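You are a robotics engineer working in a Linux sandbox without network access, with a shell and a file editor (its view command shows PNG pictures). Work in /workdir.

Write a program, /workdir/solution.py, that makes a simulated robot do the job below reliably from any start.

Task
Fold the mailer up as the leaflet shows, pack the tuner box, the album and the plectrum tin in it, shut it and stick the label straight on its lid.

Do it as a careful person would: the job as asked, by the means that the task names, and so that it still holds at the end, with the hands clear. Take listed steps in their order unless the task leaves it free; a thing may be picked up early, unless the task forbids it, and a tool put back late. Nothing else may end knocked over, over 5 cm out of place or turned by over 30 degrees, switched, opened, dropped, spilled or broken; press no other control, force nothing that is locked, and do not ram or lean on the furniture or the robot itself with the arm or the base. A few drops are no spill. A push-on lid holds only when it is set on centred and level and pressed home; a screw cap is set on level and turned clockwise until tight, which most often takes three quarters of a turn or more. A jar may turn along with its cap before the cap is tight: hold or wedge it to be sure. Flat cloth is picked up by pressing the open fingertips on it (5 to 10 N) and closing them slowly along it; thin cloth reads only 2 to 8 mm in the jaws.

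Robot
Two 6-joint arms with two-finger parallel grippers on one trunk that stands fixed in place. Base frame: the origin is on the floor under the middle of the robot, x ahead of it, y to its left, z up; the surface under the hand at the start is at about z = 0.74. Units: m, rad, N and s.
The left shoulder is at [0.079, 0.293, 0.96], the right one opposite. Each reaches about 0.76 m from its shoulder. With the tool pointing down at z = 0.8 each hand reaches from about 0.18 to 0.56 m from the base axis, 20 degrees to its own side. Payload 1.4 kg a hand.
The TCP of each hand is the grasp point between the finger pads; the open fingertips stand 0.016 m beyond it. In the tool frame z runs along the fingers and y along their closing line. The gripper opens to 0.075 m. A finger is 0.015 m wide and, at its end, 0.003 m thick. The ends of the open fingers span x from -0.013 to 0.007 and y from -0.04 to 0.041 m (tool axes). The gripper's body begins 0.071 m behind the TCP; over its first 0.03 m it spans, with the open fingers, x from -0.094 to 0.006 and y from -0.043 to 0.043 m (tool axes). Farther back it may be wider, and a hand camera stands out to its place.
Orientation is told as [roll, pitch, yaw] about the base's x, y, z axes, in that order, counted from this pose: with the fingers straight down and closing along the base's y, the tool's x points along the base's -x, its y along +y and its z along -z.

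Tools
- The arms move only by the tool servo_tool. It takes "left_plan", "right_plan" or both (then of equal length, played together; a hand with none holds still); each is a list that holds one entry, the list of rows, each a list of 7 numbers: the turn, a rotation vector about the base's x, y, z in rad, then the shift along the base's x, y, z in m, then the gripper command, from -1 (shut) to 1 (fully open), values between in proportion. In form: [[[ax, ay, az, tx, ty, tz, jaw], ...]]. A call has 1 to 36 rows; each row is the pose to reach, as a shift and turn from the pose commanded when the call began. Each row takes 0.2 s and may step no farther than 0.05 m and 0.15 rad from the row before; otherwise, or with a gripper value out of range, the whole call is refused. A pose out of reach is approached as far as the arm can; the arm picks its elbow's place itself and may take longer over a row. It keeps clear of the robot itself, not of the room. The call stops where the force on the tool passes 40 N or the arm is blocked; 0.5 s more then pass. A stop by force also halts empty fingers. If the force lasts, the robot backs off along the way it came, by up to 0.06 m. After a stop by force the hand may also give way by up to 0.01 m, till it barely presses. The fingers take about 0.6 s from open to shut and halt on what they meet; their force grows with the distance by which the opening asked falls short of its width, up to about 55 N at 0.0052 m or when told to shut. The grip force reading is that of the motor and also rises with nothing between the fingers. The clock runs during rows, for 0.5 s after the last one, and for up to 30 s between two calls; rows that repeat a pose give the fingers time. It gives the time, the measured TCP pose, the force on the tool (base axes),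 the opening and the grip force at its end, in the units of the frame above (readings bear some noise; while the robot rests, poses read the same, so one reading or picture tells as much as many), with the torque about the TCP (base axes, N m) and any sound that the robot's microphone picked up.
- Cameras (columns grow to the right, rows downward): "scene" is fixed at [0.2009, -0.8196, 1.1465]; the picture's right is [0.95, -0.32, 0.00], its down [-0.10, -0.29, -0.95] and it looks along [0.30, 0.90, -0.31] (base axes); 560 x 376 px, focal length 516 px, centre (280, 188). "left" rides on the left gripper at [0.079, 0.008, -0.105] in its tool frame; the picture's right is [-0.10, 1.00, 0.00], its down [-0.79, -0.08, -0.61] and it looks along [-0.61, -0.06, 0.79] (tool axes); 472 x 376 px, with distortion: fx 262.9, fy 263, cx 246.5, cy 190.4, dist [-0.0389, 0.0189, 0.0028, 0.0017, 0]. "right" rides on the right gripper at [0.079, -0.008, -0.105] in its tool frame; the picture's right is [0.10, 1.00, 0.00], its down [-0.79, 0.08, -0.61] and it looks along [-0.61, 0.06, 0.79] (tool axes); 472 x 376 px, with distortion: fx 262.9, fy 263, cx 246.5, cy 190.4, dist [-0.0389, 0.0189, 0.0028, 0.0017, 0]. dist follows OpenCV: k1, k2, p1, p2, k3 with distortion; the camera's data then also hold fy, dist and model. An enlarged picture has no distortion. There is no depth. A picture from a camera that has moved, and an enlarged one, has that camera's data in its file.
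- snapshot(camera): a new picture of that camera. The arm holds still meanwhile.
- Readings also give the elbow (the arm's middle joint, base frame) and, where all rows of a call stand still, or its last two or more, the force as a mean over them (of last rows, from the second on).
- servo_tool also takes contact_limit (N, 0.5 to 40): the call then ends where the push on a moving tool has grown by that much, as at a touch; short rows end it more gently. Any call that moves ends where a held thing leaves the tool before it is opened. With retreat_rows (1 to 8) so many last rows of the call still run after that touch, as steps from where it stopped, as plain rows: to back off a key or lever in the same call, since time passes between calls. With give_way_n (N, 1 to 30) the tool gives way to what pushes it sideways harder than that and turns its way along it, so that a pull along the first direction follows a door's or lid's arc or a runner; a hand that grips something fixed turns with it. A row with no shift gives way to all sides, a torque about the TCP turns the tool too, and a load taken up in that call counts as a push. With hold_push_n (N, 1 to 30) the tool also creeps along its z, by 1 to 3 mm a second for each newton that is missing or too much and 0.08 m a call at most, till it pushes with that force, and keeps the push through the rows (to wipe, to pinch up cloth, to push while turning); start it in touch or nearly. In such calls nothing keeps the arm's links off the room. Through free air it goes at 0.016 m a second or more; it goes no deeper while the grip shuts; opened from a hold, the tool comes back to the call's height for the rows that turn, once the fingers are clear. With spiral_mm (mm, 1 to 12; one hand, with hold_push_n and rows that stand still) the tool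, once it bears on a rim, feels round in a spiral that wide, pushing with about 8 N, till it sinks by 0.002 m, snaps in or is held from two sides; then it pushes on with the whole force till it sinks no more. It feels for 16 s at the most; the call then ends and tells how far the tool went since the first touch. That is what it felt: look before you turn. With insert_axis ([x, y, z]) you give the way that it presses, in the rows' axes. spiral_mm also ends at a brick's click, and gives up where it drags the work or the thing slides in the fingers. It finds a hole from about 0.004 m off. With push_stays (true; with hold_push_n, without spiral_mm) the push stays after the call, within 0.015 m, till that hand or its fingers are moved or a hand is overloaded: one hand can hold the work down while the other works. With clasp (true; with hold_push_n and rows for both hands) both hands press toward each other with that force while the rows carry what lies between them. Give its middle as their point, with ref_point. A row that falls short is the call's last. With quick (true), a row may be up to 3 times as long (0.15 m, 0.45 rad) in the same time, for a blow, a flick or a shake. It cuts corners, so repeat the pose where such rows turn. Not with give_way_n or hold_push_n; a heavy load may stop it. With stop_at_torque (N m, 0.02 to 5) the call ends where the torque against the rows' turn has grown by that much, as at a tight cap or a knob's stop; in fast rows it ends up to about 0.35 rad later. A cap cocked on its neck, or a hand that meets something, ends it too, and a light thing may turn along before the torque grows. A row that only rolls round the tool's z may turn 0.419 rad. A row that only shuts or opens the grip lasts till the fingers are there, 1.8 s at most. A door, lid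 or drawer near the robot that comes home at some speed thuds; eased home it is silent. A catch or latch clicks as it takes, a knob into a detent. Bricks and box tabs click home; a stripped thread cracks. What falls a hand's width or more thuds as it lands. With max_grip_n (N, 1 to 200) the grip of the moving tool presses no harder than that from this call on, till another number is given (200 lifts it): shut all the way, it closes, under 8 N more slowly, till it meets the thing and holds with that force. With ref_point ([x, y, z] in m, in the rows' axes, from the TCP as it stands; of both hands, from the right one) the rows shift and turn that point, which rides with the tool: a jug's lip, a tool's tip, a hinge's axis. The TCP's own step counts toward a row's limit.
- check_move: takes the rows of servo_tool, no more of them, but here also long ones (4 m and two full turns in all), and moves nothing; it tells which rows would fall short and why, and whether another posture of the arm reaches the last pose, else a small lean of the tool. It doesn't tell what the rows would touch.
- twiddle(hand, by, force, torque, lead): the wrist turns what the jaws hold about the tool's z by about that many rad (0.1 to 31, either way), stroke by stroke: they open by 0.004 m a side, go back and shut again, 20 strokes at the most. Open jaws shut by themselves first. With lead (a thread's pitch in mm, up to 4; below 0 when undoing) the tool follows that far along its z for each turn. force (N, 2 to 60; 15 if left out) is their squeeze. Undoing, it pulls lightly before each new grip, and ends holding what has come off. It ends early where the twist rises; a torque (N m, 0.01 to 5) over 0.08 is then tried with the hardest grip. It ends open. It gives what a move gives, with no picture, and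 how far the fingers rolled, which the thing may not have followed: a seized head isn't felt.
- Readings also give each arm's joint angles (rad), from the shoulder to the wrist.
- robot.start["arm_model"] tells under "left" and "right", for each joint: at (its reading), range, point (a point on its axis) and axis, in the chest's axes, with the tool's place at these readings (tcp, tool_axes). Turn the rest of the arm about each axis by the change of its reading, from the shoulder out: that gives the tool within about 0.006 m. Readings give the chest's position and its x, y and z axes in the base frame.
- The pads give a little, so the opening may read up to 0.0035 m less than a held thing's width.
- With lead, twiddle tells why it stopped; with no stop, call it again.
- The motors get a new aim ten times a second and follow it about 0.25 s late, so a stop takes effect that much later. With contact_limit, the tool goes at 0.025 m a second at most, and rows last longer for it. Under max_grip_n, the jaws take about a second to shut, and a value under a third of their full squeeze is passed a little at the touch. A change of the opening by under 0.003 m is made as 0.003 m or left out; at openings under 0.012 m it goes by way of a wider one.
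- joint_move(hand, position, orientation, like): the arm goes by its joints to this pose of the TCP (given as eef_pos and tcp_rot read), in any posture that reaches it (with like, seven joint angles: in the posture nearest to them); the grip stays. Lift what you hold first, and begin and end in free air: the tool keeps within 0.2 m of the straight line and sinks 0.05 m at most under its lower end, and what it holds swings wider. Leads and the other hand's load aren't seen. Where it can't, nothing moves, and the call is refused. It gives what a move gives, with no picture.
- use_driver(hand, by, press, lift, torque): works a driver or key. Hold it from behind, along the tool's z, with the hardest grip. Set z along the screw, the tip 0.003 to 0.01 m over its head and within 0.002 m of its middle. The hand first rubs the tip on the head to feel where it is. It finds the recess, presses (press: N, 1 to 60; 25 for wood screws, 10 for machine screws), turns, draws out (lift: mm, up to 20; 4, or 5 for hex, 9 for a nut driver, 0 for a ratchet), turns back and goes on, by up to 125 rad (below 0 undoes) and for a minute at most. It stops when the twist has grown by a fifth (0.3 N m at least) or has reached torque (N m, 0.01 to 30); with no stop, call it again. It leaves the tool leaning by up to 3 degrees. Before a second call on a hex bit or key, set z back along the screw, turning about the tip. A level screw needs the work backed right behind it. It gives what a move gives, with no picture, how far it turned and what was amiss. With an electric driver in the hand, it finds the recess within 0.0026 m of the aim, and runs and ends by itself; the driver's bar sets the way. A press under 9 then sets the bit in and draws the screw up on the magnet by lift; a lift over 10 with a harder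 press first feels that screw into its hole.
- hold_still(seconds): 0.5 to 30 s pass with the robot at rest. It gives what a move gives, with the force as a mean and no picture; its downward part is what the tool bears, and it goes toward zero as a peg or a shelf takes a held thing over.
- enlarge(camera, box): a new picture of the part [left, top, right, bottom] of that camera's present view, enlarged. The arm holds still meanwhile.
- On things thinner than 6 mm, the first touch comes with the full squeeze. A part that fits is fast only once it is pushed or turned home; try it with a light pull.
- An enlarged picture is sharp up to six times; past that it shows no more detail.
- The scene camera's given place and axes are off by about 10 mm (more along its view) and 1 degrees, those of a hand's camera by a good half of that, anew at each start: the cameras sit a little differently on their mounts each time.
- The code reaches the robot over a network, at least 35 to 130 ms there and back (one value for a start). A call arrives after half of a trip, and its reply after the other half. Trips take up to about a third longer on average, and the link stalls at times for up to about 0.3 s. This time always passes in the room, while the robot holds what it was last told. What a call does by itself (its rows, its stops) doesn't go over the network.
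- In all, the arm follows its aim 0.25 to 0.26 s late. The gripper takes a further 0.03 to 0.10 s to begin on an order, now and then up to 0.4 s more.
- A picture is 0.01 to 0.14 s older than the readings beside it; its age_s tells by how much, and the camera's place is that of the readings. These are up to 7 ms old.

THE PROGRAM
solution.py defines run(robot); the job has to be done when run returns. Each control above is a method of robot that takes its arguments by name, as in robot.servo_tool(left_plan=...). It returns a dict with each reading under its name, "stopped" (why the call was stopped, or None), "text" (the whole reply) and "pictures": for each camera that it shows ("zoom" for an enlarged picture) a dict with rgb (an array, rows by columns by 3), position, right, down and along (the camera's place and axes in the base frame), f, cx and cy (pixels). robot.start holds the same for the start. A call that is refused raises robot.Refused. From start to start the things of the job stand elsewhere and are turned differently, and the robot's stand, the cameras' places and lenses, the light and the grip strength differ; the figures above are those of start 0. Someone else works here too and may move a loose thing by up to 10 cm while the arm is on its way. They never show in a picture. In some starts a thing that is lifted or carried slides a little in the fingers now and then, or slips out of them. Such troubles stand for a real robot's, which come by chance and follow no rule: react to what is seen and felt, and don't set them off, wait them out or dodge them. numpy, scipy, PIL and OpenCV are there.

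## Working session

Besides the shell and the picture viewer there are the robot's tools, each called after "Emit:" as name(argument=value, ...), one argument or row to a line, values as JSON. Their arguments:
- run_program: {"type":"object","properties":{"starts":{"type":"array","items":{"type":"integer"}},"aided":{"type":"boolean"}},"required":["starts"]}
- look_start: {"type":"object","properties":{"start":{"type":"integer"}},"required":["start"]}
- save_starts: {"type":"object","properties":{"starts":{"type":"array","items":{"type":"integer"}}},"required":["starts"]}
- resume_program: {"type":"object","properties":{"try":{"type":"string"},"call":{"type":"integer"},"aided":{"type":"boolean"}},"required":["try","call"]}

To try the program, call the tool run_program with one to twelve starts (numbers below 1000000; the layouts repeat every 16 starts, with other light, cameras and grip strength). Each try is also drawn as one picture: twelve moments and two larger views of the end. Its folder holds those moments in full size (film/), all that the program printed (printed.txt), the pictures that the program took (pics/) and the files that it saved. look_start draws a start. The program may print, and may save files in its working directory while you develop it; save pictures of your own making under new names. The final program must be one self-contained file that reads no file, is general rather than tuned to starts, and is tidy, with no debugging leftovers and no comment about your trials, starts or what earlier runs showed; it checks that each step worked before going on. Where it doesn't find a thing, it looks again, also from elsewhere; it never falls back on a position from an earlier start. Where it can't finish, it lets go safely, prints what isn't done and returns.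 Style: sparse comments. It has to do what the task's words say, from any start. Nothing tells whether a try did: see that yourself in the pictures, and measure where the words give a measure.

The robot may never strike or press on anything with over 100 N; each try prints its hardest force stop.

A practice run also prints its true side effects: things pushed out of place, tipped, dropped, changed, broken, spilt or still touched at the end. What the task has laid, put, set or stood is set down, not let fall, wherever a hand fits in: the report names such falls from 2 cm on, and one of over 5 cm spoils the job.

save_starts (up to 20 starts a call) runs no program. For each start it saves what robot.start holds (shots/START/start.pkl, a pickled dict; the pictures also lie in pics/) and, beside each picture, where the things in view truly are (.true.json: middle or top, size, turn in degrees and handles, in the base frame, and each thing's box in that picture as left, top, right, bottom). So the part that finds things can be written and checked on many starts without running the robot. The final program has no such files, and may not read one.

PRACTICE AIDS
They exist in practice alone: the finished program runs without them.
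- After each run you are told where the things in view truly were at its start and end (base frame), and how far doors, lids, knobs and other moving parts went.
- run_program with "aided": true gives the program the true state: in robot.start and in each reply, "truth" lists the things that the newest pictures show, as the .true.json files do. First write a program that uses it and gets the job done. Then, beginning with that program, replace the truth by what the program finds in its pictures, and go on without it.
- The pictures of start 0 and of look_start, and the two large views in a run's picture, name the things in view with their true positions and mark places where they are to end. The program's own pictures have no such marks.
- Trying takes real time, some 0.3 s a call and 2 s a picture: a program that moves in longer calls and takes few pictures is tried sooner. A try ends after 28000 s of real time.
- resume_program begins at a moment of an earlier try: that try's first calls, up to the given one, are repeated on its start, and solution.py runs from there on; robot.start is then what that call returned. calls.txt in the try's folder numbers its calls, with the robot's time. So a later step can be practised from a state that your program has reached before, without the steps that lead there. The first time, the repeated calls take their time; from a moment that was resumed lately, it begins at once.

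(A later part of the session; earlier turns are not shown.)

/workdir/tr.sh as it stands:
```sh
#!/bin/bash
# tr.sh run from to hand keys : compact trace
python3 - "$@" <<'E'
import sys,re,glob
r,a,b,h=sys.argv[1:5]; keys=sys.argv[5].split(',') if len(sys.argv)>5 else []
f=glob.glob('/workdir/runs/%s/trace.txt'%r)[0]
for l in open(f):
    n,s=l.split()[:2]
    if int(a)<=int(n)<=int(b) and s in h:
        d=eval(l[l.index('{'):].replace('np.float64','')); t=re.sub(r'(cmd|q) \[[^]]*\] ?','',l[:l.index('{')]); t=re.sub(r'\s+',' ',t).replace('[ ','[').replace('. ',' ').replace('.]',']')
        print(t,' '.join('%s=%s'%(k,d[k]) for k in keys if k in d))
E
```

```bash
cd /workdir && awk '$1>=405 && $1<=413' runs/083_start17/trace.txt | cut -c1-260; echo; awk '$1>=355 && $1<=364' runs/083_start17/trace.txt | cut -c1-260; cat src/plan.py
```

```text
406 l goal [-66.5  70.9  87.4] at [-70.9  74.4  79.9] cmd [-71.1  50.1  83.9] push [0. 0. 0.] F [-0.2 -0.7  0.6] w 0.0403 q [ 30.9   8.5 132.9  22.1  60.8 -57. ] {'fear_l': 89.6, 'top_l': 80.3, 'inner_l': 99.0, 'outer_l': 89.6, 'front': 90.0, 'bear_l': 89.6, '
407 l goal [-66.5  70.9  87.4] at [-66.4  70.7  82.8] cmd [-54.   39.1 110.7] push [0. 0. 0.] F [ 1.1  0.7 -1.5] w 0.0403 q [ 30.8   8.3 132.8  21.   60.3 -57.1] {'fear_l': 89.6, 'top_l': 80.3, 'inner_l': 99.0, 'outer_l': 89.6, 'front': 90.0, 'bear_l': 89.6, '
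408 l goal [-66.5  70.9  87.4] at [-65.5  69.8  87.8] cmd [-56.7  47.9 111.4] push [0. 0. 0.] F [ 0.6 -0.1 -1.5] w 0.0403 q [ 30.9   7.5 132.4  21.8  60.4 -57.1] {'top_l': 80.3, 'fear_l': 89.6, 'inner_l': 99.0, 'outer_l': 89.6, 'front': 90.0, 'bear_l': 89.6, '
410 l goal [-66.8  40.3  35. ] at [-70.9  43.6  30.7] cmd [-64.9  23.7  36.1] push [0. 0. 0.] F [-1.1  0.7  1. ] w 0.0022 q [ 32.2  18.6 141.   -4.2  54.  -51.8] {'fear_l': 89.6, 'front': 90.4, 'inner_l': 99.0, 'outer_l': 89.6, 'top_l': 80.3, 'bear_l': 89.6, '
411 l goal [-66.8  40.3  35. ] at [-70.8  43.5  30.8] cmd [-64.9  23.7  36.1] push [0. 0. 0.] F [-1.6  1.8  1.4] w 0.0022 q [ 32.2  18.6 141.   -4.2  54.  -51.7] {'fear_l': 89.6, 'front': 90.5, 'inner_l': 99.0, 'outer_l': 89.6, 'top_l': 80.3, 'bear_l': 89.6, '
412 l goal [-66.7  40.1  34.9] at [-65.   28.2  40.7] cmd [-66.5  23.6  34. ] push [0. 0. 0.] F [-1.   0.6  2. ] w 0.0022 q [ 36.3  18.5 134.6   3.6  58.7 -50.5] {'fear_l': 89.6, 'front': 90.5, 'inner_l': 99.0, 'outer_l': 89.6, 'top_l': 80.3, 'bear_l': 89.6, '
413 r goal [ -28.8 -262.9   43. ] at [ -34.1 -262.7   40.5] cmd [ -42.2 -267.8   34.1] push [0. 0. 0.] F [-0.1 -1.   0.2] w 0.0 q [-15.1  24.6 134.1  21.9  48.   -8.4] {'fear_l': 89.6, 'front': 90.5, 'inner_l': 99.0, 'outer_l': 89.6, 'top_l': 80.3, 'bear_l': 8

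356 r goal [-72.7 -70.9  87.2] at [-79.3 -75.8  81.9] cmd [-77.6 -81.2  72.1] push [0. 0. 0.] F [ 0.5 -0.8  1.2] w 0.04 q [ 37.5   2.6 142.7   6.7  62.  -46.3] {'fear_r': 85.5, 'front': 84.4, 'bear_r': 90.7, 'lid': 1.4, 'back': 88.7, 'fear_l': 79.9, 'box': [1.
357 r goal [-72.7 -70.9  87.2] at [-72.  -69.2  88.1] cmd [-67.5 -73.2  89.7] push [0. 0. 0.] F [ 1.6  0.4 -0.1] w 0.04 q [ 37.6   1.9 143.1   3.8  61.8 -45.9] {'fear_r': 85.5, 'front': 84.4, 'bear_r': 90.7, 'lid': 1.4, 'back': 88.7, 'tuck': -1.2, 'box': [1.7,
358 r goal [-72.7 -70.9  87.2] at [-71.6 -70.6  89.1] cmd [-62.4 -80.1  91.9] push [0. 0. 0.] F [ 0.6  0.1 -0.8] w 0.04 q [ 37.5   1.5 143.1   4.3  62.2 -46.3] {'fear_r': 85.5, 'front': 84.4, 'bear_r': 90.7, 'lid': 1.4, 'back': 88.7, 'tuck': -1.2, 'box': [1.7,
360 r goal [-69.3 -40.4  36. ] at [-68.6 -43.3  33.2] cmd [-66.8 -52.2  20.9] push [0. 0. 0.] F [-2.  -1.5  2.5] w 0.0022 q [ 36.2  19.8 151.8 -32.6  54.1 -40.5] {'fear_r': 85.5, 'front': 84.6, 'outer_r': 3.4, 'bear_r': 90.5, 'back': 85.0, 'fear_l': 79.8, 'lid
361 r goal [-69.3 -40.4  36. ] at [-69.1 -43.1  33.5] cmd [-66.8 -52.2  20.9] push [0. 0. 0.] F [-1.2 -1.2  1.9] w 0.0022 q [ 36.1  19.9 151.8 -32.8  53.6 -40.3] {'fear_r': 85.5, 'front': 85.0, 'outer_r': 3.6, 'bear_r': 90.5, 'back': 84.9, 'fear_l': 79.8, 'lid
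362 r goal [-66.7 -40.   36.1] at [-57.3 -31.7  43.8] cmd [-52.2 -47.8  40.4] push [0. 0. 0.] F [-0.  -0.1 -1.2] w 0.0022 q [ 38.8  17.7 142.1 -15.   58.2 -42.1] {'fear_r': 85.5, 'front': 82.6, 'bear_r': 90.5, 'back': 84.2, 'fear_l': 79.8, 'lid': 0.9, 'box': [
363 l goal [-31.2 266.3  43. ] at [-38.7 265.   38.2] cmd [-26.6 255.7  38.6] push [0. 0. 0.] F [ 0.4 -0.   1.1] w 0.0 q [-22.5  22.4 138.7  16.9  46.  -13.6] {'fear_r': 85.5, 'front': 86.6, 'bear_r': 90.5, 'outer_l': 4.3, 'back': 84.2, 'fear_l': 79.8, 'box': 
364 l goal [-31.2 266.3  43. ] at [-31.4 264.9  39.8] cmd [ -1.8 260.2  55.8] push [0. 0. 0.] F [-1.  -0.1 -2.2] w 0.0 q [-22.2  22.1 138.8  15.   45.6 -12. ] {'fear_r': 85.5, 'front': 86.6, 'bear_r': 90.5, 'outer_l': 4.3, 'back': 84.2, 'fear_l': 79.8, 'box': 


def surface(solid, step):
    """Points on the edges and faces of a piece given by two four-cornered ends."""
    a, b = solid[:4], solid[4:]
    spans = (a[0] - a[2], b[0] - b[2]), (a[0] - a[1], b[0] - b[1]), a - b
    i, j, k = np.meshgrid(*[np.linspace(0, 1, int(np.linalg.norm(s, axis=1).max() / step) + 2) for s in spans])
    on = (i % 1 == 0) | (j % 1 == 0) | (k % 1 == 0)
    i, j, k = i[on, None], j[on, None], k[on, None]
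    ends = [(1 - i) * ((1 - j) * e[0] + j * e[1]) + i * ((1 - j) * e[2] + j * e[3]) for e in (a, b)]
    return (1 - k) * ends[0] + k * ends[1]


def panel_points(outline, step=0.011):
    rim = [a + (b - a) * t for a, b in zip(outline, np.roll(outline, -1, 0))
           for t in np.linspace(0, 1, int(np.linalg.norm(b - a) / 0.007) + 1, endpoint=False)]
    grid = np.stack(np.meshgrid(*map(np.arange, outline.min(0) + step / 2, outline.max(0), (step, step))), -1).reshape(-1, 2)
    P = np.vstack([rim, grid[inside(outline, grid)]])
    return np.c_[P, np.full(len(P), MID)]


PANEL_POINTS = {n: panel_points(p[3]) for n, p in PANELS.items()}
STAND_POINTS = surface(np.array(slab(0.11, 0.15, -0.42, 0.42, 0.835) + slab(0.11, 0.15, -0.42, 0.42, 0.895)), 0.02)
NOTHING = np.zeros((0, 3))


def box_distance(P, low, high):
    d = np.maximum(np.subtract(low, P), P - high)
    return np.linalg.norm(np.maximum(d, 0), axis=-1) + np.minimum(d.max(-1), 0)


def rod_distance(P, a, b):
    a, d = a[:, None], (b - a)[:, None]
    t = np.clip(np.sum((P - a) * d, -1) / np.sum(d * d, -1), 0, 1)
    return np.linalg.norm(P - a - t[..., None] * d, axis=-1)


def arm_distance(R, t, joints, width, points):
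    """Distances of points from the hand and forearm, for a batch of postures."""
    P = (points - t[:, None]) @ R
    x, y, z = P[..., 0], np.abs(P[..., 1]) - width / 2, P[..., 2]
    cuts = np.array(FINGER[::-1]).T
    sides = np.stack([x - 0.006, 0.72 * (np.interp(z, cuts[0], cuts[1]) - x), -y, y - np.interp(z, cuts[0], cuts[2]), z, -0.085 - z], -1)
    finger = np.linalg.norm(np.maximum(sides, 0), axis=-1) + np.minimum(sides.max(-1), 0)
    half = max(0.046, width / 2 + 0.03)
    wrist = t + R @ WRIST
    motor = wrist + MOTOR * (joints[:, 4] - wrist)
    return np.min([
        finger, box_distance(P, (-0.098, -half, -0.11), (0.006, half, -0.085)),
        box_distance(P, (-0.02, -0.02, -0.15), (0.11, 0.02, -0.115)),
        rod_distance(points, t + R @ [-0.05, 0, -0.125], wrist) - 0.038,
        rod_distance(points, wrist, joints[:, 3]) - 0.045, np.linalg.norm(points - joints[:, 3:4], axis=-1) - 0.06,
        rod_distance(points, wrist, motor) - 0.041, rod_distance(points, joints[:, 3], joints[:, 2]) - 0.042], 0)


def arm_points(arm, q, width):
    R, t, joints, _ = arm.chain.batch(q[None])
    T, wrist = pose(R[0], t[0]), t[0] + R[0] @ WRIST
    rods = [(app(T, [-0.05, 0, -0.125]), wrist, 0.038), (wrist, joints[0, 3], 0.045), (joints[0, 3], joints[0, 2], 0.06),
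            (wrist, wrist + MOTOR * (joints[0, 4] - wrist), 0.041)]
    return np.vstack([app(T, surface(s, 0.028)) for s in hand_solids(width)]
                     + [a + (b - a) * k + r * BALL for a, b, r in rods for k in np.linspace(0, 1, int(np.linalg.norm(b - a) / 0.04) + 2)] + [joints[0, 3] + 0.06 * BALL])


class Aim:
    """What one waypoint asks: the hand's point `on` at `at`, leanings (tool axis, direction, weight) and room."""

    def __init__(self, at, on=(0, 0, 0), leans=(), opening=0.0, push=NO_PUSH, things=NOTHING, other=NOTHING,
                 firm=1.0, room=0.014, touch=True):
        self.at, self.on, self.leans, self.opening = np.array(at, float), np.array(on, float), leans, opening
        self.push, self.things, self.firm, self.room, self.touch = np.array(push, float), things, firm, room, touch
        self.robot = np.vstack([STAND_POINTS, other])
        self.robot_room = np.r_[np.full(len(STAND_POINTS), 0.025), np.full(len(other), 0.05)]
        self.corners = np.vstack(hand_solids(opening))


def motor_angles(arm, Q, push):
    R, t, joints, axes = arm.chain.batch(Q)
    return Q - arm.zero + np.cross(axes, t[:, None] - joints) @ push / KP


def aim_errors(arm, aim, q):
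    """Weighted shortfalls of one waypoint at q and at small steps from it."""
    Q = q + np.vstack([np.zeros(6), 1e-4 * np.eye(6)])
    R, t, joints, _ = arm.chain.batch(Q)
    motor = motor_angles(arm, Q, aim.push)
    out = [(t + R @ aim.on - aim.at) * aim.firm / 0.001]
    out += [(R @ a - b) * w if np.ndim(b) else ((R @ a)[:, 2:] - b) * w for a, b, w in aim.leans]
    out.append(np.maximum(np.maximum(arm.chain.lo - motor, motor - arm.chain.hi) + 0.09, 0) * 60)
    out.append(np.maximum(Q[:, 2:3] - 2.65, 0) * 15 + np.maximum(0.95 - np.minimum(Q, motor)[:, 2:3], 0) * 25)
    lowest = TABLE + (np.minimum(-0.25 * aim.corners[:, 2] - 0.006, 0.014) if aim.touch else aim.room)
    out.append(np.maximum(lowest - (aim.corners @ R[:, 2].T).T - t[:, 2:], 0) / 0.003)
    reach = np.linalg.norm(aim.things - t[0] - R[0] @ aim.on, axis=1)
    room = np.clip(0.35 * reach - 0.009, -0.008 if aim.touch else aim.room, aim.room)
    for state, points, room, scale in (((R, t, joints), aim.things, room, 0.004),
                                       (arm.chain.batch(motor)[:3], aim.robot, aim.robot_room, 0.003)):
        short = room - arm_distance(*[s[:1] for s in state], aim.opening, points)[0]
        worst = np.argsort(-short)[:min(np.sum(short > 0), 40)]
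        weight = 1 / (scale * (1 + 0.25 * np.arange(len(worst))))
        out.append((room[worst] - arm_distance(*state, aim.opening, points[worst])) * weight)
    out = np.hstack(out)
    return out[0], (out[1:] - out[0]).T / 1e-4


def solve(arm, aims, Q, smooth=2.0, rounds=25, fixed=()):
    """Joint angles that best meet a row of aims, and what they still cost."""
    n = len(aims)
    S = np.kron(np.diff(np.eye(n), axis=0), np.eye(6)) * smooth
    S = S.T @ S
    free = np.array([k not in fixed for k in range(n)])

    def weigh(Q):
        parts = [aim_errors(arm, a, q) if f else (np.zeros(6), 1e5 * np.eye(6)) for a, q, f in zip(aims, Q, free)]
        return sum(e @ e for e, _ in parts) + Q.ravel() @ S @ Q.ravel(), parts
    (cost, parts), damp = weigh(Q), 100.0
    for _ in range(rounds):
        H, g = S + damp * np.eye(6 * n), S @ Q.ravel()
        for k, (e, J) in enumerate(parts):
            H[6 * k:6 * k + 6, 6 * k:6 * k + 6] += J.T @ J
            g[6 * k:6 * k + 6] += J.T @ e
        step = np.linalg.solve(H, -g).reshape(n, 6)
        new = Q + step / np.maximum(1, np.abs(step).max(1, keepdims=True) / 0.3)
        for _ in range(2):
            new[free] = pull_in(arm, aims, new, [(e + J @ d)[:3] for (e, J), d in zip(parts, new - Q)])[free]
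        trial = weigh(new)
        if trial[0] < cost:
            done = cost - trial[0] < 0.004 * cost + 0.01 and damp < 50
            Q, (cost, parts), damp = new, trial, max(damp / 4, 0.5)
            if done:
                break
        elif damp > 2e4:
            break
        else:
            damp *= 6
    return Q, [e @ e for e, _ in parts], cost


def pull_in(arm, aims, Q, errors):
    """Takes the curvature out of a step, so that each point lies where the linear step meant it to."""
    R, t, joints, axes = arm.chain.batch(Q)
    p = t + np.einsum("kij,kj->ki", R, [a.on for a in aims])
    want = np.array([a.at + e * 0.001 / a.firm for a, e in zip(aims, errors)])
    J = np.cross(axes, p[:, None] - joints)
    return Q + (J @ np.linalg.solve(J.transpose(0, 2, 1) @ J + 1e-4 * np.eye(3), (want - p)[..., None]))[..., 0]


class Plan:
    """The cheapest of several ways (lists of aims) to do one thing."""

    def __init__(self, arm, choices, seeds=((0, -1.3), (0, 0), (0, 1.3)), smooth=2.0):
        self.arm, starts = arm, []
        for k, aims in enumerate(choices):
            bare = [Aim(a.at, a.on, a.leans, a.opening, a.push, firm=a.firm) for a in aims]
            d = aims[0].at - arm.chain.point[0]
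            for swing, roll in seeds:
                Q = [np.array([-arm.side * np.arctan2(d[1], d[0]), 0.4, 1.5, 1.0, np.pi / 2 + swing, roll])]
                for a in bare:
                    Q.append(solve(arm, [a], Q[-1][None], rounds=12)[0][0])
                Q = np.array(Q[1:])
                if all(j != k or np.abs(Q - P).max() > 0.25 for _, j, P in starts):
                    Q, _, cost = solve(arm, aims, Q, smooth, 6)
                    starts.append((cost, k, Q))
        ends = [(solve(arm, choices[k], Q, smooth), k) for _, k, Q in sorted(starts, key=lambda s: s[0])[:3]]
        (self.Q, self.costs, self.cost), self.choice = min(ends, key=lambda e: e[0][2])
        self.aims = choices[self.choice]
        self.poses = [arm.chain.fk(q) for q in self.Q]

    def swept(self, which=slice(None)):
        """The points that this arm's motors are told to pass."""
        return np.vstack([arm_points(self.arm, motor_angles(self.arm, q[None], a.push)[0], a.opening)
                          for q, a in zip(self.Q[which], self.aims[which])])


def clearance(arm, Q, width, points):
    return arm_distance(*arm.chain.batch(Q)[:3], width, points).min(1) if len(points) else np.ones(len(Q))


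def between(Q, n):
    return np.vstack([np.linspace(a, b, n, endpoint=False) for a, b in zip(Q, Q[1:])] + [Q[-1]])


def route(arm, q0, q1, opening, things, other, room=0.025):
    """Postures that lead from q0 to q1 clear of everything, and the least room they leave."""
    A, B = arm.chain.fk(q0)[:3, 3], arm.chain.fk(q1)[:3, 3]
    n = int(np.clip(max(np.linalg.norm(B - A) / 0.03, np.abs(q1 - q0).max() / 0.2), 3, 12)) + 2
    t = np.linspace(0, 1, n)[:, None]
    ends = clearance(arm, np.array([q0, q1]), opening, things)
    best = (-np.inf, None)
    for bulge in ([0, 0, 0.02], [0, 0, 0.08], [-0.06, 0, 0.08], [-0.03, 0.1 * arm.side, 0.08], [0, 0, 0.16]):
        P = A + t * (B - A) + np.sqrt(np.abs(np.sin(np.pi * t))) * bulge
        Q = q0 + t * (q1 - q0)
        Q[1:-1] = [arm.chain.ik(pose(arm.chain.fk(q)[:3, :3], p), q, 0.1)[0] for q, p in zip(Q[1:-1], P[1:-1])]
        aims = [Aim(p, opening=opening, things=things, other=other, firm=0.02, room=room, touch=False) for p in P]
        Q = solve(arm, aims, Q, 6.0, 12, (0, n - 1))[0]
        fine = between(Q, 3)
        least = min(clearance(arm, fine, opening, things).min() - min(ends.min(), 0.012) + 0.012,
                    clearance(arm, fine[2:-2], opening, aims[0].robot).min() + 0.002)
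        best = max(best, (least, Q), key=lambda b: b[0])
        if least > 0.009:
            break
    return best[1], best[0]
```

```bash
cd /workdir && cat src/motion.py
```

```text
SIDES = ("left", "right")
LAG = np.array([0.006, 0.028, 0.019, 0.025, 0.021, 0.020])  # rad a joint trails by friction
KP = np.array([80.0, 80.0, 80.0, 10.0, 10.0, 10.0])  # N m / rad
SAG = np.array([0, 0, 0.14, 0.33, 0.06, 0]) * D  # rad / N m
FLEX = np.array([0.12, 0.1, 0.08, 0.25, 0.4, 0]) * D  # rad / N m under a push
LASH = np.array([0.13, 0.1, 0.06, 0.1, 0.12, 0.25]) * D
TIP = 0.016
WRIST = np.array([-0.044, 0, -0.182])
MOTOR = 1.8  # how far the wrist's motor stands out, in lengths of its bracket
NO_PUSH = np.zeros(3)


def tool(z, x, p):
    """Fingertip pose at p with the fingers along z and the camera's side toward x."""
    z = unit(z)
    x = unit(np.asarray(x, float) - z * np.dot(x, z))
    return pose(np.c_[x, np.cross(z, x), z], p)


def shift(T, d):
    return pose(T[:3, :3], T[:3, 3] + d)


def blend(A, B, t):
    w = logr(B[:3, :3] @ A[:3, :3].T)
    return pose(rv(w * t) @ A[:3, :3], A[:3, 3] + t * (B[:3, 3] - A[:3, 3]))


def gap(A, B):
    return np.linalg.norm(A[:3, 3] - B[:3, 3]), np.linalg.norm(logr(A[:3, :3] @ B[:3, :3].T))


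TO_TIP = pose(np.eye(3), [0, 0, TIP])


class Arm:
    """One arm. Poses are those of the fingertips; at and goal are true ones, cmd is the motors' own."""

    def __init__(self, name, start):
        self.name = name
        self.side = 1 if name == "left" else -1
        self.chain = Chain(start["arm_model"][name], np.array(start["chest position"]))
        self.chain.T0 = self.chain.T0 @ TO_TIP
        self.zero = np.zeros(6)  # joint zero errors
        self.mount = np.zeros(6)  # camera mount error
        self.lead = np.zeros(6)  # how far each joint's friction is taken up, -1 to 1
        self.push = NO_PUSH
        self.lever = np.zeros(3)  # where on the hand the push acts
        self.read(start)
        self.opening = self.width
        self.rebase()

    def bend(self, q, lead):
        """What sag and backlash add to the joint readings."""
        T, J, p = self.chain.fk(q, True)
        masses = [(1.0, (p[2] + p[3]) / 2, 3), (0.5, p[4], 4), (0.4, p[5], 5), (0.7, app(T, [-0.04, 0, -0.12]), 6)]
        load = [sum(m * 9.8 * np.cross(c - p[j], -Z) @ J[3:, j] for m, c, k in masses if k > j) for j in range(6)]
        return SAG * load - LASH * np.clip(lead, -1, 1) - FLEX * self.torques(T, J)

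    def torques(self, T, J):
        return J.T @ np.r_[self.push, np.cross(T[:3, :3] @ self.lever, self.push)]

    def read(self, r):
        R = Rot.from_euler("xyz", r[self.name + "_tcp_rot"]).as_matrix() @ DOWN
        self.reported = pose(R, r[self.name + "_eef_pos"]) @ TO_TIP
        q = np.array(r[self.name + "_joint angles"])[self.chain.idx]
        self.q_motor = self.chain.ik(self.reported, q, 0)[0]
        self.q = self.q_motor + self.zero + self.bend(self.q_motor, self.lead)
        self.at = self.chain.fk(self.q)
        self.force = np.array(r[self.name + "_ft_force"])
        self.width = r[self.name + "_width"]

    def rebase(self, cmd=None):
        self.cmd, self.goal, self.q_goal = self.reported if cmd is None else cmd, self.at, self.q
        self.lead, self.push = np.zeros(6), NO_PUSH

    def rest(self, keep_turn=True):
        """Takes the place where the tips have met something as the goal."""
        self.goal = pose((self.goal if keep_turn else self.at)[:3, :3], self.at[:3, 3])
        self.q_goal, self.lead = self.chain.ik(self.goal, self.q)[0], np.zeros(6)

    def command(self, T, push):
        """The command that brings the tips to T, allowing for friction and for the push wanted."""
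        q, _ = self.chain.ik(T, self.q_goal)
        self.lead = np.clip(self.lead + (q - self.q_goal) / 0.003, -1, 1)
        self.goal, self.q_goal, self.push = T, q, push
        return self.aim()

    def aim(self):
        T, J, _ = self.chain.fk(self.q_goal, True)
        q = self.q_goal - self.zero - self.bend(self.q_goal, self.lead) + LAG * self.lead + self.torques(T, J) / KP
        return self.chain.fk(np.clip(q, self.chain.lo + 0.015, self.chain.hi - 0.015))

    def correction(self):
        e = np.clip(self.q_goal - self.q, -0.03, 0.03)
        ahead = self.lead * LAG
        new = np.where(e * ahead > 0, ahead + e, np.sign(e) * LAG * 0.8)
        self.lead = np.where(np.abs(e) > [0.0012, 0.002, 0.002, 0.004, 0.004, 0.008], new, ahead) / LAG
        return self.aim()

    def solids(self, q=None, width=None):
        """Convex pieces that make up the hand, then those of the arm."""
        T, _, p = self.chain.fk(self.q if q is None else q, True)
        hand = [app(T, s) for s in hand_solids(self.width if width is None else width)]
        motor = app(T, WRIST) + MOTOR * (p[4] - app(T, WRIST))
        links = [(p[0] - 0.03 * Z, p[1], 0.05), (p[1], p[2], 0.045), (p[2], p[3], 0.045), (p[3], motor, 0.042), (motor, p[5], 0.04)]
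        return hand, [np.vstack([a + r * BALL, b + r * BALL]) for a, b, r in links]


def slab(x0, x1, y0, y1, z):
    return [(x, y, z) for x in (x0, x1) for y in (y0, y1)]


BALL = np.array([unit(np.subtract(p, 1)) for p in np.ndindex(3, 3, 3) if p != (1, 1, 1)])
FINGER = [(0, -0.006, 0.003), (-0.027, -0.031, 0.008), (-0.051, -0.052, 0.018), (-0.067, -0.094, 0.026), (-0.085, -0.094, 0.029)]


def hand_solids(width):
    out = []
    for s in (-1, 1):
        cuts = [slab(x, 0.006, s * width / 2, s * (width / 2 + t), z) for z, x, t in FINGER]
        out += [a + b for a, b in zip(cuts, cuts[1:])]
    half = max(0.046, width / 2 + 0.03)
    out.append(slab(-0.098, 0.006, -half, half, -0.085) + slab(-0.098, 0.006, -0.046, 0.046, -0.11))
    out.append(slab(-0.095, -0.014, -0.03, 0.03, -0.11) + slab(-0.075, -0.014, -0.03, 0.03, -0.17))
    out.append(slab(-0.02, 0.11, -0.02, 0.02, -0.115) + slab(-0.02, 0.11, -0.02, 0.02, -0.15))
    return [np.array(s) for s in out]


class Way:
    """A waypoint: pose, jaw opening and push on the surroundings; None keeps the last."""

    def __init__(self, T=None, opening=None, push=None, speed=0.03):
        self.T, self.opening, self.push, self.speed = T, opening, push, speed


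class Body:
    """Both arms, moved by waypoints."""

    def __init__(self, robot):
        self.robot = robot
        self.arms = {h: Arm(h, robot.start) for h in SIDES}
        self.left, self.right = self.arms["left"], self.arms["right"]
        self.reply = robot.start
        self.clicks = 0

    def send(self, rows, again=2, **options):
        """Plays rows of commands; after a stop by force it takes them up again that many times."""
        count = len(next(iter(rows.values())))
        for a in range(0, count, 36):
            plans, first = {}, {h: self.arms[h].cmd for h in rows}
            for h, part in rows.items():
                arm, part = self.arms[h], part[a:a + 36]
                C = arm.cmd @ inv(TO_TIP)
                plans[h + "_plan"] = [[
                    [*map(float, logr(T[:3, :3] @ C[:3, :3].T)), *map(float, (T @ inv(TO_TIP) - C)[:3, 3]),
                     float(np.clip(w / 0.0375 - 1, -1, 1))] for T, w in part]]
                arm.cmd = part[-1][0]
            self.reply = self.robot.servo_tool(**plans, **options)
            self.clicks += self.reply["text"].count("click")
            for arm in self.arms.values():
                arm.read(self.reply)
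            short = re.findall(r"(left|right) hand out of reach.*?\(row (\d+):.*?short by ([\d.]+) m", self.reply["text"])
            stop = re.search(r"row (\d+).*(left the tool|force on the tool)", self.reply["stopped"] or "")
            if stop and (again or "left" in stop[2]):
                still = {h: [(arm.cmd, arm.opening)] for h, arm in self.arms.items() if h not in rows}
                for arm in self.arms.values():
                    arm.cmd = arm.reported
                if still:
                    self.play(still)
                done = a + min(int(stop[1]), count - a - 1)
                return self.play({h: part[done:] for h, part in rows.items()}, again=again - ("force" in stop[2]), **options)
            if self.reply["stopped"]:
                for arm in self.arms.values():
                    arm.rebase()
                return False
            if short:
                k = min(int(row) for _, row, _ in short)
                for h in rows:
                    A, B = (first[h], *[T for T, _ in rows[h][a:]])[k - 1:k + 1]
                    left = sum(float(d) for g, row, d in short if g == h and int(row) == k)
                    self.arms[h].rebase(blend(B, A, min(1.0, left / (gap(A, B)[0] + 1e-6))))
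                return False
        return True

    def play(self, rows, **options):
        """Sends commands, with rows put in where a step would be too long."""
        last = {h: self.arms[h].cmd for h in rows}
        out = {h: [] for h in rows}
        for i in range(len(next(iter(rows.values())))):
            steps = [gap(last[h] @ inv(TO_TIP), rows[h][i][0] @ inv(TO_TIP)) for h in rows]
            n = int(max(max(d / 0.047, a / 0.14) for d, a in steps)) + 1
            for h in rows:
                T, w = rows[h][i]
                out[h] += [(blend(last[h], T, (k + 1) / n), w) for k in range(n)]
                last[h] = T
        return self.send(out, **options)

    def move(self, ways, hold=0, **options):
        """ways maps arms to waypoints; the arms' n-th waypoints are reached together."""
        ways = {a: w if isinstance(w, list) else [w] for a, w in ways.items()}
        rows = {a.name: [] for a in ways}
        for i in range(max(map(len, ways.values()))):
            legs, n = {}, 1
            for a, ws in ways.items():
                w = ws[i] if i < len(ws) else Way()
                T = a.goal if w.T is None else w.T
                push = a.push if w.push is None else np.asarray(w.push, float)
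                d, ang = gap(a.goal, T)
                n = max(n, int(np.ceil(max(d / w.speed, ang / 0.12, np.linalg.norm(push - a.push) / 3) - 1e-6)))
                legs[a] = (a.goal, T, a.push, push, a.opening)
                a.opening = a.opening if w.opening is None else w.opening
            for a, (A, B, f, g, was) in legs.items():
                for t in np.arange(1, n + 1) / n:
                    rows[a.name].append((a.command(blend(A, B, t), f + t * (g - f)), was + t * (a.opening - was)))
        for h in rows:
            rows[h] += rows[h][-1:] * hold
        return self.play(rows, **options)

    def settle(self, *arms, tol=0.0012, tries=3):
        for _ in range(tries):
            off = [a for a in arms if gap(a.at, a.goal)[0] > tol]
            if not off:
                break
            self.play({a.name: [(a.correction(), a.opening)] for a in off})

    def resync(self, arm):
        """In free air: if the hand is far from where it was sent, gives the motors an absolute command."""
        distance, angle = gap(arm.at, arm.goal)
        if distance < 0.017 and angle < 0.08:
            return False
        arm.rebase()
        try:
            self.reply = self.robot.joint_move(hand=arm.name, position=self.reply[arm.name + "_eef_pos"], orientation=self.reply[arm.name + "_tcp_rot"],
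                                               like=self.reply[arm.name + "_joint angles"])
        except self.robot.Refused:
            return True
        arm.read(self.reply)
        return True
```

```bash
cd /workdir && for s in 20 22 25; do echo "--- $s"; sed -n '/== 8 /,/== 9 /p' runs/083_start$s/log.txt | cut -c1-190 | head -24; done
```

```text
--- 20
== 8 fold the right back ear in | call 485 t 934 | (0.385 0.019 -3)
    plan upright_plan l 1 [17  2  4  0  1  0  0]
    sight 488 l 0.74 [ 0.8  7.9 -1.5]
  look 498 3 share 0.71 moved [-21.  -1.] -6.3 err [ 1.6 -1.6] -0.1 back 83/84.2(0.3) lid 2/1.4(0.3)
    sight 502 r 0.44 [-4.1 -1.3  1.8]
    sight 509 l 0.76 [ 8.7 11.9 -1.6]
  FAILED: a side wall didn't click home
  look 555 3 share 0.68 moved [11. -6.] 0.0 err [ 2.2 -2. ] 0.6 outer_l 88/89.7(0.8) top_l 91/75.6(0.8) inner_l 95/103.5(0.7) fear_l 82/89.6(0.4)
    sight 559 r 0.52 [-4.1 -0.9  1.3]
  look 566 3 share 0.61 moved [7. 5.] 0.5 err [ 3.6 -5. ] 0.0 inner_l 96/103.8(0.6) fear_l 83/89.6(0.4)
  look 572 3 share 0.65 moved [-2.  2.] 0.0 err [ 0.6 -2.4] 0.1 front 91/None(0.7) top_l 91/75.3(0.8) inner_l 95/103.8(0.7) fear_l 83/89.6(0.4)
  look 586 3 share 0.62 moved [-4. -8.] 1.2 err [ 1.  -1.5] 0.5 back 90/91.2(0.4) lid 1/0.8(0.2) top_l 92/74.5(0.6) inner_l 95/104.6(0.7) fear_l 83/89.6(0.4)
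    sight 590 r 0.39 [-4.1 -1.9  2.8]
  look 600 3 share 0.50 moved [16. 15.] 0.8 err [-0.5  0.7] 1.7 top_l 92/74.4(0.8) inner_l 95/104.8(0.4) fear_l 83/89.6(0.4)
    sight 600 l 0.5 [15.7 14.1  0. ]
  !! call 602 stopped: stopped in row 15 (left hand): the force on the tool passed its limit at 40 N (the readings are from after the stop); the commanded pose is now the me
  !! call 602 heard: click, click
  !! call 603 stopped: stopped in row 2 (left hand): the force on the tool passed its limit at 43 N (the readings are from after the stop); the commanded pose is now the mea
  !! call 604 stopped: stopped in row 2 (left hand): the force on the tool passed its limit at 43 N (the readings are from after the stop); the commanded pose is now the mea
  !! call 605 stopped: stopped in row 10 (left hand): the force on the tool passed its limit at 50 N (the readings are from after the stop); the commanded pose is now the me
  !! call 607 stopped: stopped in row 2 (left hand): the force on the tool passed its limit at 41 N (the readings are from after the stop); the commanded pose is now the mea
  !! call 609 stopped: stopped in row 2 (left hand): the force on the tool passed its limit at 42 N (the readings are from after the stop); the commanded pose is now the mea
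  !! call 612 stopped: stopped in row 20 (left hand): the force on the tool passed its limit at 40 N (the readings are from after the stop); the commanded pose is now the me
  !! call 614 stopped: stopped in row 4 (left hand): the force on the tool passed its limit at 45 N (the readings are from after the stop); the commanded pose is now the mea
--- 22
== 8 fold the right back ear in | call 355 t 768 | (0.351 0.018 1)
    sight 360 l 0.69 [ 2.7  7.5 -2.9]
  look 370 3 share 0.76 moved [ -2. -11.] 3.0 err [-0.4  0.7] 0.3 back 88/88.2(0.5) lid 1/1.2(0.4)
    plan side_plan l 1 [ 5  5  5  4  4  4  3  2  2  1  2  2  9 13 19 19 20 23 15  7  3  1  2 63]
    plan steady_plan r 0 [ 2 19 15  4]
    sight 381 l 0.59 [-1.9 22.9 -3.6]
  !! call 394 stopped: stopped in row 2 (left hand): the held thing left the tool; the commanded pose is now the measured one
  !! call 401 left hand out of reach, approached as far as the arm can: row 4 (row 4: the arm would meet the robot's body; short by 0.006 m and 0.017 rad)
  !! call 408 left hand out of reach, approached as far as the arm can: row 5 (row 5: the arm would meet the robot's body; short by 0.01 m and 0.035 rad)
  !! call 415 left hand out of reach, approached as far as the arm can: row 4 (row 4: the arm would meet the robot's body; short by 0.009 m and 0.035 rad)
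  FAILED: a side wall didn't click home
  look 429 3 share 0.75 moved [ 1. -7.] -0.8 err [-0.8  1.7] 0.5 outer_l 88/89.7(0.8) top_l 88/76.5(0.8) inner_l 99/102.7(0.9) fear_l 85/89.6(0.5) bear_l 84/89.6(0.4)
  look 440 3 share 0.70 moved [-4.  6.] -0.3 err [-1.8  0.7] 0.6 fear_l 85/89.6(0.5)
  look 446 3 share 0.74 moved [1. 1.] -0.0 err [-1.1  1.5] 0.6 front 91/None(0.9) top_l 88/76.7(0.8) fear_l 85/89.6(0.5)
  look 459 3 share 0.77 moved [-3. -6.] -0.1 err [-0.9  1.1] 0.5 back 91/91.5(0.4) lid 1/0.9(0.3) top_l 88/77.4(0.8) fear_l 85/89.6(0.5) bear_l 84/89.6(0.2)
    plan side_plan l 1 [ 1  1  1 69]
    plan steady_plan r 0 [ 2 18 15  2]
  look 476 3 share 0.47 moved [13. 27.] 1.3 err [1.1 1.5] 2.0 top_l 88/77.5(0.6) fear_l 85/89.6(0.3) bear_l 84/89.6(0.3)
    sight 476 l 0.42 [12.8 25.6  0. ]
  !! call 478 stopped: stopped in row 15 (left hand): the force on the tool passed its limit at 43 N (the readings are from after the stop); the commanded pose is now the me
  !! call 478 heard: click, click
  !! call 479 stopped: stopped in row 2 (left hand): the force on the tool passed its limit at 48 N (the readings are from after the stop); the commanded pose is now the mea
  !! call 480 stopped: stopped in row 2 (left hand): the force on the tool passed its limit at 45 N (the readings are from after the stop); the commanded pose is now the mea
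  look 495 3 share 0.77 moved [-1.  3.] -1.1 err [-1.9  2.4] -0.1 outer_l 90/89.6(0.6) top_l 80/92.8(0.8) inner_l 100/86.5(0.0)
--- 25
== 8 fold the right back ear in | call 345 t 724 | (0.368 0.019 -3)
  look 358 3 share 0.70 moved [-1. -8.] 2.9 err [-1.7 -0. ] -0.1 back 88/89.0(0.6) lid 2/1.5(0.4)
    sight 369 l 0.59 [ 1.8 19.5 -1.5]
  !! call 381 stopped: stopped in row 3 (left hand): the held thing left the tool; the commanded pose is now the measured one
  FAILED: a side wall didn't click home
  look 417 3 share 0.72 moved [ -4. -12.] -0.4 err [-0.9  0.1] -0.2 outer_l 19/None(0.8) top_l 0/61.6(0.2) inner_l 68/4.1(0.9)
  look 432 3 share 0.72 moved [-4. -3.] -0.2 err [-0.8  0.4] -0.1 back 88/88.7(0.6) lid 1/1.3(0.3) top_l 0/61.5(0.2) inner_l 68/4.0(0.9)
    plan side_plan l 1 [ 4  4  4  4  4  4  3  2  2  2  2  2  3  2  2  1  1  1  1  1  0  0  1 17]
    sight 435 r 0.55 [ 0.2 -2.9  0.1]
  look 448 3 share 0.36 moved [ 7. 35.] 0.3 err [-1.4 13.9] -0.6 top_l -2/61.4(0.8) inner_l 67/4.0(0.2) outer_r 5/0.1(0.3)
    sight 448 l 0.36 [ 5.6 34.7  0. ]
  FAILED: the mailer has moved
  look 459 3 share 0.67 moved [  1. -15.] 0.6 err [-1.3 -0.7] 0.0 outer_l 17/15.3(0.5) top_l 7/61.3(0.3) inner_l 61/4.0(0.9)
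  look 470 3 share 0.70 moved [-1.  6.] 0.2 err [-1.4 -0.5] -0.2 
  look 476 3 share 0.68 moved [-0.  1.] -0.3 err [-1.6  0.5] 0.5 front 89/None(0.8) top_l 7/61.2(0.3) inner_l 61/4.0(0.9)
  look 491 3 share 0.69 moved [-3. -4.] -0.4 err [ 0.1 -1.5] -0.9 back 88/88.2(0.6) lid 1/1.2(0.3) top_l 7/61.2(0.3) inner_l 61/4.0(1.0)
    sight 501 l 0.5 [-2.  19.3 -1.8]
  FAILED: a side wall didn't click home
  look 547 3 share 0.67 moved [ 5. -6.] -1.4 err [-0.7 -0.9] 0.4 outer_l 18/None(0.7) top_l -2/61.4(0.2) inner_l 73/3.9(0.9)
  look 562 3 share 0.70 moved [-1. -8.] 0.2 err [-0.5 -1. ] -0.4 back 88/88.6(0.5) lid 1/1.3(0.3) top_l -2/61.3(0.4) inner_l 73/3.8(0.9)
    sight 572 l 0.52 [ 1.3 14.9 -1.1]
  FAILED: a side wall didn't click home
STOPPED at 8 lock the left side a side wall didn't click home
```

```bash
cd /workdir && ./tr.sh 083_start20 503 548 lr box,outer_l,top_l,inner_l | cut -c1-200 | awk '$2=="l" || $1<514' | head -60
```

```text
503 r goal [-68.5 -39.8 37.8] at [-62.7 -42.1 30.7] push [0 0 0] F [-1.1 -2.1 1.3] w 0.002  box=[10.5, 8.7, -0.5, 0.0]
504 r goal [-68.5 -39.8 37.8] at [-62.8 -42.2 30.7] push [0 0 0] F [-1.4 -1.8 0.2] w 0.002  box=[10.5, 8.7, -0.5, 0.0]
505 r goal [-66.7 -39.8 37.8] at [-60.8 -41.1 31.9] push [0 0 0] F [-1.7 -1.1 -0.1] w 0.002  box=[10.2, 10.7, -0.5, 1.0]
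506 l goal [-28.8 266.8 43 ] at [-36.2 263.9 39.8] push [0 0 0] F [-0.5 0.4 0.6] w 0.0  box=[9.2, 10.5, -0.5, 1.0]
507 l goal [-28.8 266.8 43 ] at [-27.3 266.6 41.6] push [0 0 0] F [0.6 -0.3 -2 ] w 0.0  box=[9.2, 10.5, -0.5, 1.0]
508 l goal [-28.8 266.8 43 ] at [-31.3 264.4 43.8] push [0 0 0] F [0.9 1.1 -0.5] w 0.0  box=[9.2, 10.5, -0.5, 1.0]
510 l goal [-30.3 256.9 4.5] at [-30.2 258 1.2] push [0 0 0] F [-1.1 -0.9 0.6] w 0.0  box=[7.1, -1.6, 0.5, 1.0]
511 r goal [-65.1 -57 51.3] at [-62.1 -63.2 42.9] push [0 0 0] F [1 3.1 -1.3] w 0.002  box=[4.2, -8.2, 1.5, 5.0]
512 l goal [-30.3 227.9 4.5] at [-36.3 225.7 -0.5] push [0 0 0] F [1 0.5 -1.8] w 0.0  box=[4.2, -8.2, 1.5, 5.0]
513 r goal [-68 -53.2 37.8] at [-67.1 -55.6 30.3] push [0 0 -12] F [-1.1 -4.2 13.4] w 0.002  box=[7.0, -6.7, 0.5, 0.0] outer_l=12.2 top_l=6.7 inner_l=6.0
513 l goal [-25.9 228.5 22 ] at [-32 221 21.9] push [0.1 -2.5 0.6] F [1.2 2.4 -1.1] w 0.0  box=[7.0, -6.7, 0.5, 0.0] outer_l=12.2 top_l=6.7 inner_l=6.0
515 l goal [-8.3 94.1 23.9] at [-17 87.6 19.1] push [0 0 -2] F [-2.1 -0.4 2.6] w 0.0326  box=[7.0, -6.7, -0.5, 0.0] outer_l=88.5 top_l=79.8 inner_l=73.8
516 l goal [-8.3 97.6 21.2] at [-16.4 92 17.9] push [0 0 0] F [-2.4 -0.4 1.7] w 0.0258  box=[7.0, -6.7, -0.5, 0.0] outer_l=88.7 top_l=79.8 inner_l=82.4
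517 l goal [-8.3 105.3 19.1] at [-14.4 98.9 17.5] push [0 0 0] F [-0.8 -2.8 10 ] w 0.0085  box=[9.0, -6.3, -0.5, 0.0] outer_l=89.9 top_l=72.6 inner_l=107.6
518 l goal [-8.3 105.3 19.1] at [-14.4 99 17.5] push [0 0 0] F [-0.2 -3.9 9.6] w 0.0085  box=[9.0, -6.3, -0.5, 0.0] outer_l=89.9 top_l=72.5 inner_l=107.7
519 l goal [-8.3 105.3 19.1] at [-14.2 98.9 17.4] push [0 0 0] F [-2.3 -2.7 10.6] w 0.0088  box=[9.0, -6.3, -0.5, 0.0] outer_l=89.9 top_l=72.7 inner_l=107.5
520 l goal [-8.3 105.4 13.1] at [-12.8 97.6 17.5] push [0 0 -10] F [-3.4 -2.2 20.4] w 0.0088  box=[8.8, -5.4, -0.5, 0.0] outer_l=89.9 top_l=73.8 inner_l=106.4
521 l goal [-8.3 105.4 13.1] at [-14.2 99.2 16.4] push [0 0 0] F [-4.5 -2.9 14.3] w 0.0088  box=[8.8, -5.4, -0.5, 0.0] outer_l=89.8 top_l=74.5 inner_l=105.7
522 l goal [-14.2 99.2 16.4] at [-13.1 98.4 12.4] push [0 0 0] F [1.7 0.4 -1.3] w 0.016  box=[8.8, -5.4, -0.5, 0.0] outer_l=89.7 top_l=74.3 inner_l=104.8
523 l goal [-8.3 105.3 19.1] at [-13.5 101 11.8] push [0 0 0] F [-2 -0.7 -0.9] w 0.016  box=[8.8, -5.4, -0.5, 0.0] outer_l=89.8 top_l=74.3 inner_l=104.8
524 l goal [-8.3 105.3 19.1] at [-13.4 99.1 12.4] push [0 0 0] F [-1.5 -3.1 -0.2] w 0.0088  box=[8.8, -5.4, -0.5, 0.0] outer_l=89.8 top_l=74.6 inner_l=105.6
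525 l goal [-8.3 105.3 19.1] at [-13.2 99 12.4] push [0 0 0] F [-1.5 -2 -0.3] w 0.0088  box=[8.8, -5.4, -0.5, 0.0] outer_l=89.8 top_l=74.6 inner_l=105.7
526 l goal [-8.3 105.3 19.1] at [-13 99.1 12.5] push [0 0 0] F [-1.1 -1.2 0.7] w 0.0088  box=[8.8, -5.4, -0.5, 0.0] outer_l=89.8 top_l=74.4 inner_l=105.8
527 l goal [-8.3 105.4 13.1] at [-11.3 97.5 13 ] push [0 0 -12] F [-1.5 -1.1 21.1] w 0.0092  box=[8.8, -5.4, -0.5, 0.0] outer_l=89.8 top_l=75.0 inner_l=105.2
528 l goal [-8.3 105.4 13.1] at [-13.1 99.2 11.7] push [0 0 0] F [-0.9 -1.8 11.1] w 0.0092  box=[8.8, -5.4, -0.5, 0.0] outer_l=89.8 top_l=75.7 inner_l=104.5
529 l goal [-13.1 99.2 11.7] at [-13.9 99.2 10.6] push [0 0 0] F [0.8 -0.1 -0.4] w 0.016  box=[8.8, -5.4, -0.5, 0.0] outer_l=89.7 top_l=75.0 inner_l=104.1
530 l goal [-8.3 105.3 19.1] at [-11.6 101.8 16.2] push [0 0 0] F [0 -0.5 -2.1] w 0.016  box=[8.8, -5.4, -0.5, 0.0] outer_l=89.8 top_l=74.0 inner_l=105.1
531 l goal [-8.3 105.3 19.1] at [-11.4 99.7 17.2] push [0 0 0] F [0.4 -3.8 -1.2] w 0.0088  box=[8.8, -5.4, -0.5, 0.0] outer_l=89.8 top_l=73.9 inner_l=106.3
532 l goal [-8.3 105.3 19.1] at [-11.3 99.8 17.3] push [0 0 0] F [0.7 -1.8 -1.5] w 0.0088  box=[8.8, -5.4, -0.5, 0.0] outer_l=89.8 top_l=73.8 inner_l=106.5
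533 l goal [-8.3 105.3 19.1] at [-11.2 99.8 17.3] push [0 0 0] F [-0.4 -2.6 0 ] w 0.0092  box=[8.8, -5.4, -0.5, 0.0] outer_l=89.8 top_l=73.5 inner_l=106.6
534 l goal [-8.3 105.4 13.1] at [-10.7 97.9 16.7] push [0 0 -14] F [-2 -1.6 22.2] w 0.0092  box=[8.6, -4.4, -0.5, 0.0] outer_l=89.8 top_l=75.8 inner_l=104.4
535 l goal [-8.3 105.4 13.1] at [-11.8 99.8 15.4] push [0 0 0] F [-3 -1.2 12.5] w 0.0092  box=[8.6, -4.4, -0.5, 0.0] outer_l=89.8 top_l=76.7 inner_l=103.6
536 l goal [-11.8 99.8 15.4] at [-13.9 99.2 13.1] push [0 0 0] F [0.4 0.1 -0.8] w 0.016  box=[8.6, -4.4, -0.5, 0.0] outer_l=89.7 top_l=76.0 inner_l=103.1
537 l goal [-8.3 105.3 19.1] at [-10.6 102.2 18.1] push [0 0 0] F [0.3 -0.9 -1.3] w 0.016  box=[8.6, -4.4, -0.5, 0.0] outer_l=89.7 top_l=75.5 inner_l=103.4
538 l goal [-8.3 105.3 19.1] at [-10.6 100.1 18.8] push [0 0 0] F [1.5 -1.7 -0.5] w 0.0088  box=[8.6, -4.4, -0.5, 0.0] outer_l=89.8 top_l=75.4 inner_l=104.8
539 l goal [-8.3 105.3 19.1] at [-10.3 100.2 19 ] push [0 0 0] F [0.4 -1.7 -1.3] w 0.0088  box=[8.6, -4.4, -0.5, 0.0] outer_l=89.8 top_l=75.2 inner_l=105.0
540 l goal [-8.3 105.3 19.1] at [-10.2 100.1 19 ] push [0 0 0] F [0.2 -2.4 0.1] w 0.0088  box=[8.6, -4.4, -0.5, 0.0] outer_l=89.8 top_l=75.1 inner_l=105.2
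541 l goal [-8.3 105.4 13.1] at [-10.7 98.4 18 ] push [0 0 -16] F [-2.4 -1 28 ] w 0.0088  box=[8.6, -4.4, -0.5, 0.0] outer_l=89.8 top_l=75.9 inner_l=104.3
542 l goal [-8.3 105.4 13.1] at [-10.7 100.1 17.1] push [0 0 0] F [-3.6 -1.9 14.8] w 0.0088  box=[8.6, -4.4, -0.5, 0.0] outer_l=89.8 top_l=76.7 inner_l=103.6
543 l goal [-10.7 100.1 17.1] at [-14.3 101 10.5] push [0 0 0] F [-0.8 0.1 -1.8] w 0.016  box=[8.6, -4.4, -0.5, 0.0] outer_l=89.7 top_l=76.0 inner_l=103.2
544 l goal [-8.3 105.3 19.1] at [-8.4 102.4 20.4] push [0 0 0] F [0.6 -1.2 -1.5] w 0.016  box=[8.6, -4.4, -0.5, 0.0] outer_l=89.7 top_l=75.7 inner_l=103.5
545 l goal [-8.3 105.3 19.1] at [-8.6 102.6 20.7] push [0 0 0] F [-0.3 -1.2 -1.7] w 0.016  box=[8.6, -4.4, -0.5, 0.0] outer_l=89.7 top_l=75.6 inner_l=103.5
546 l goal [-8.6 102.6 20.7] at [-8.7 102.1 20.5] push [0 0 0] F [-0.7 0.3 0.1] w 0.036  box=[8.6, -4.4, -0.5, 0.0] outer_l=89.7 top_l=75.6 inner_l=103.5
547 l goal [-22.1 103.1 78.3] at [-13.4 100.8 85.3] push [0 0 0] F [0.3 0.7 -0.5] w 0.036  box=[8.6, -4.4, -0.5, 0.0] outer_l=89.7 top_l=75.6 inner_l=103.5
```

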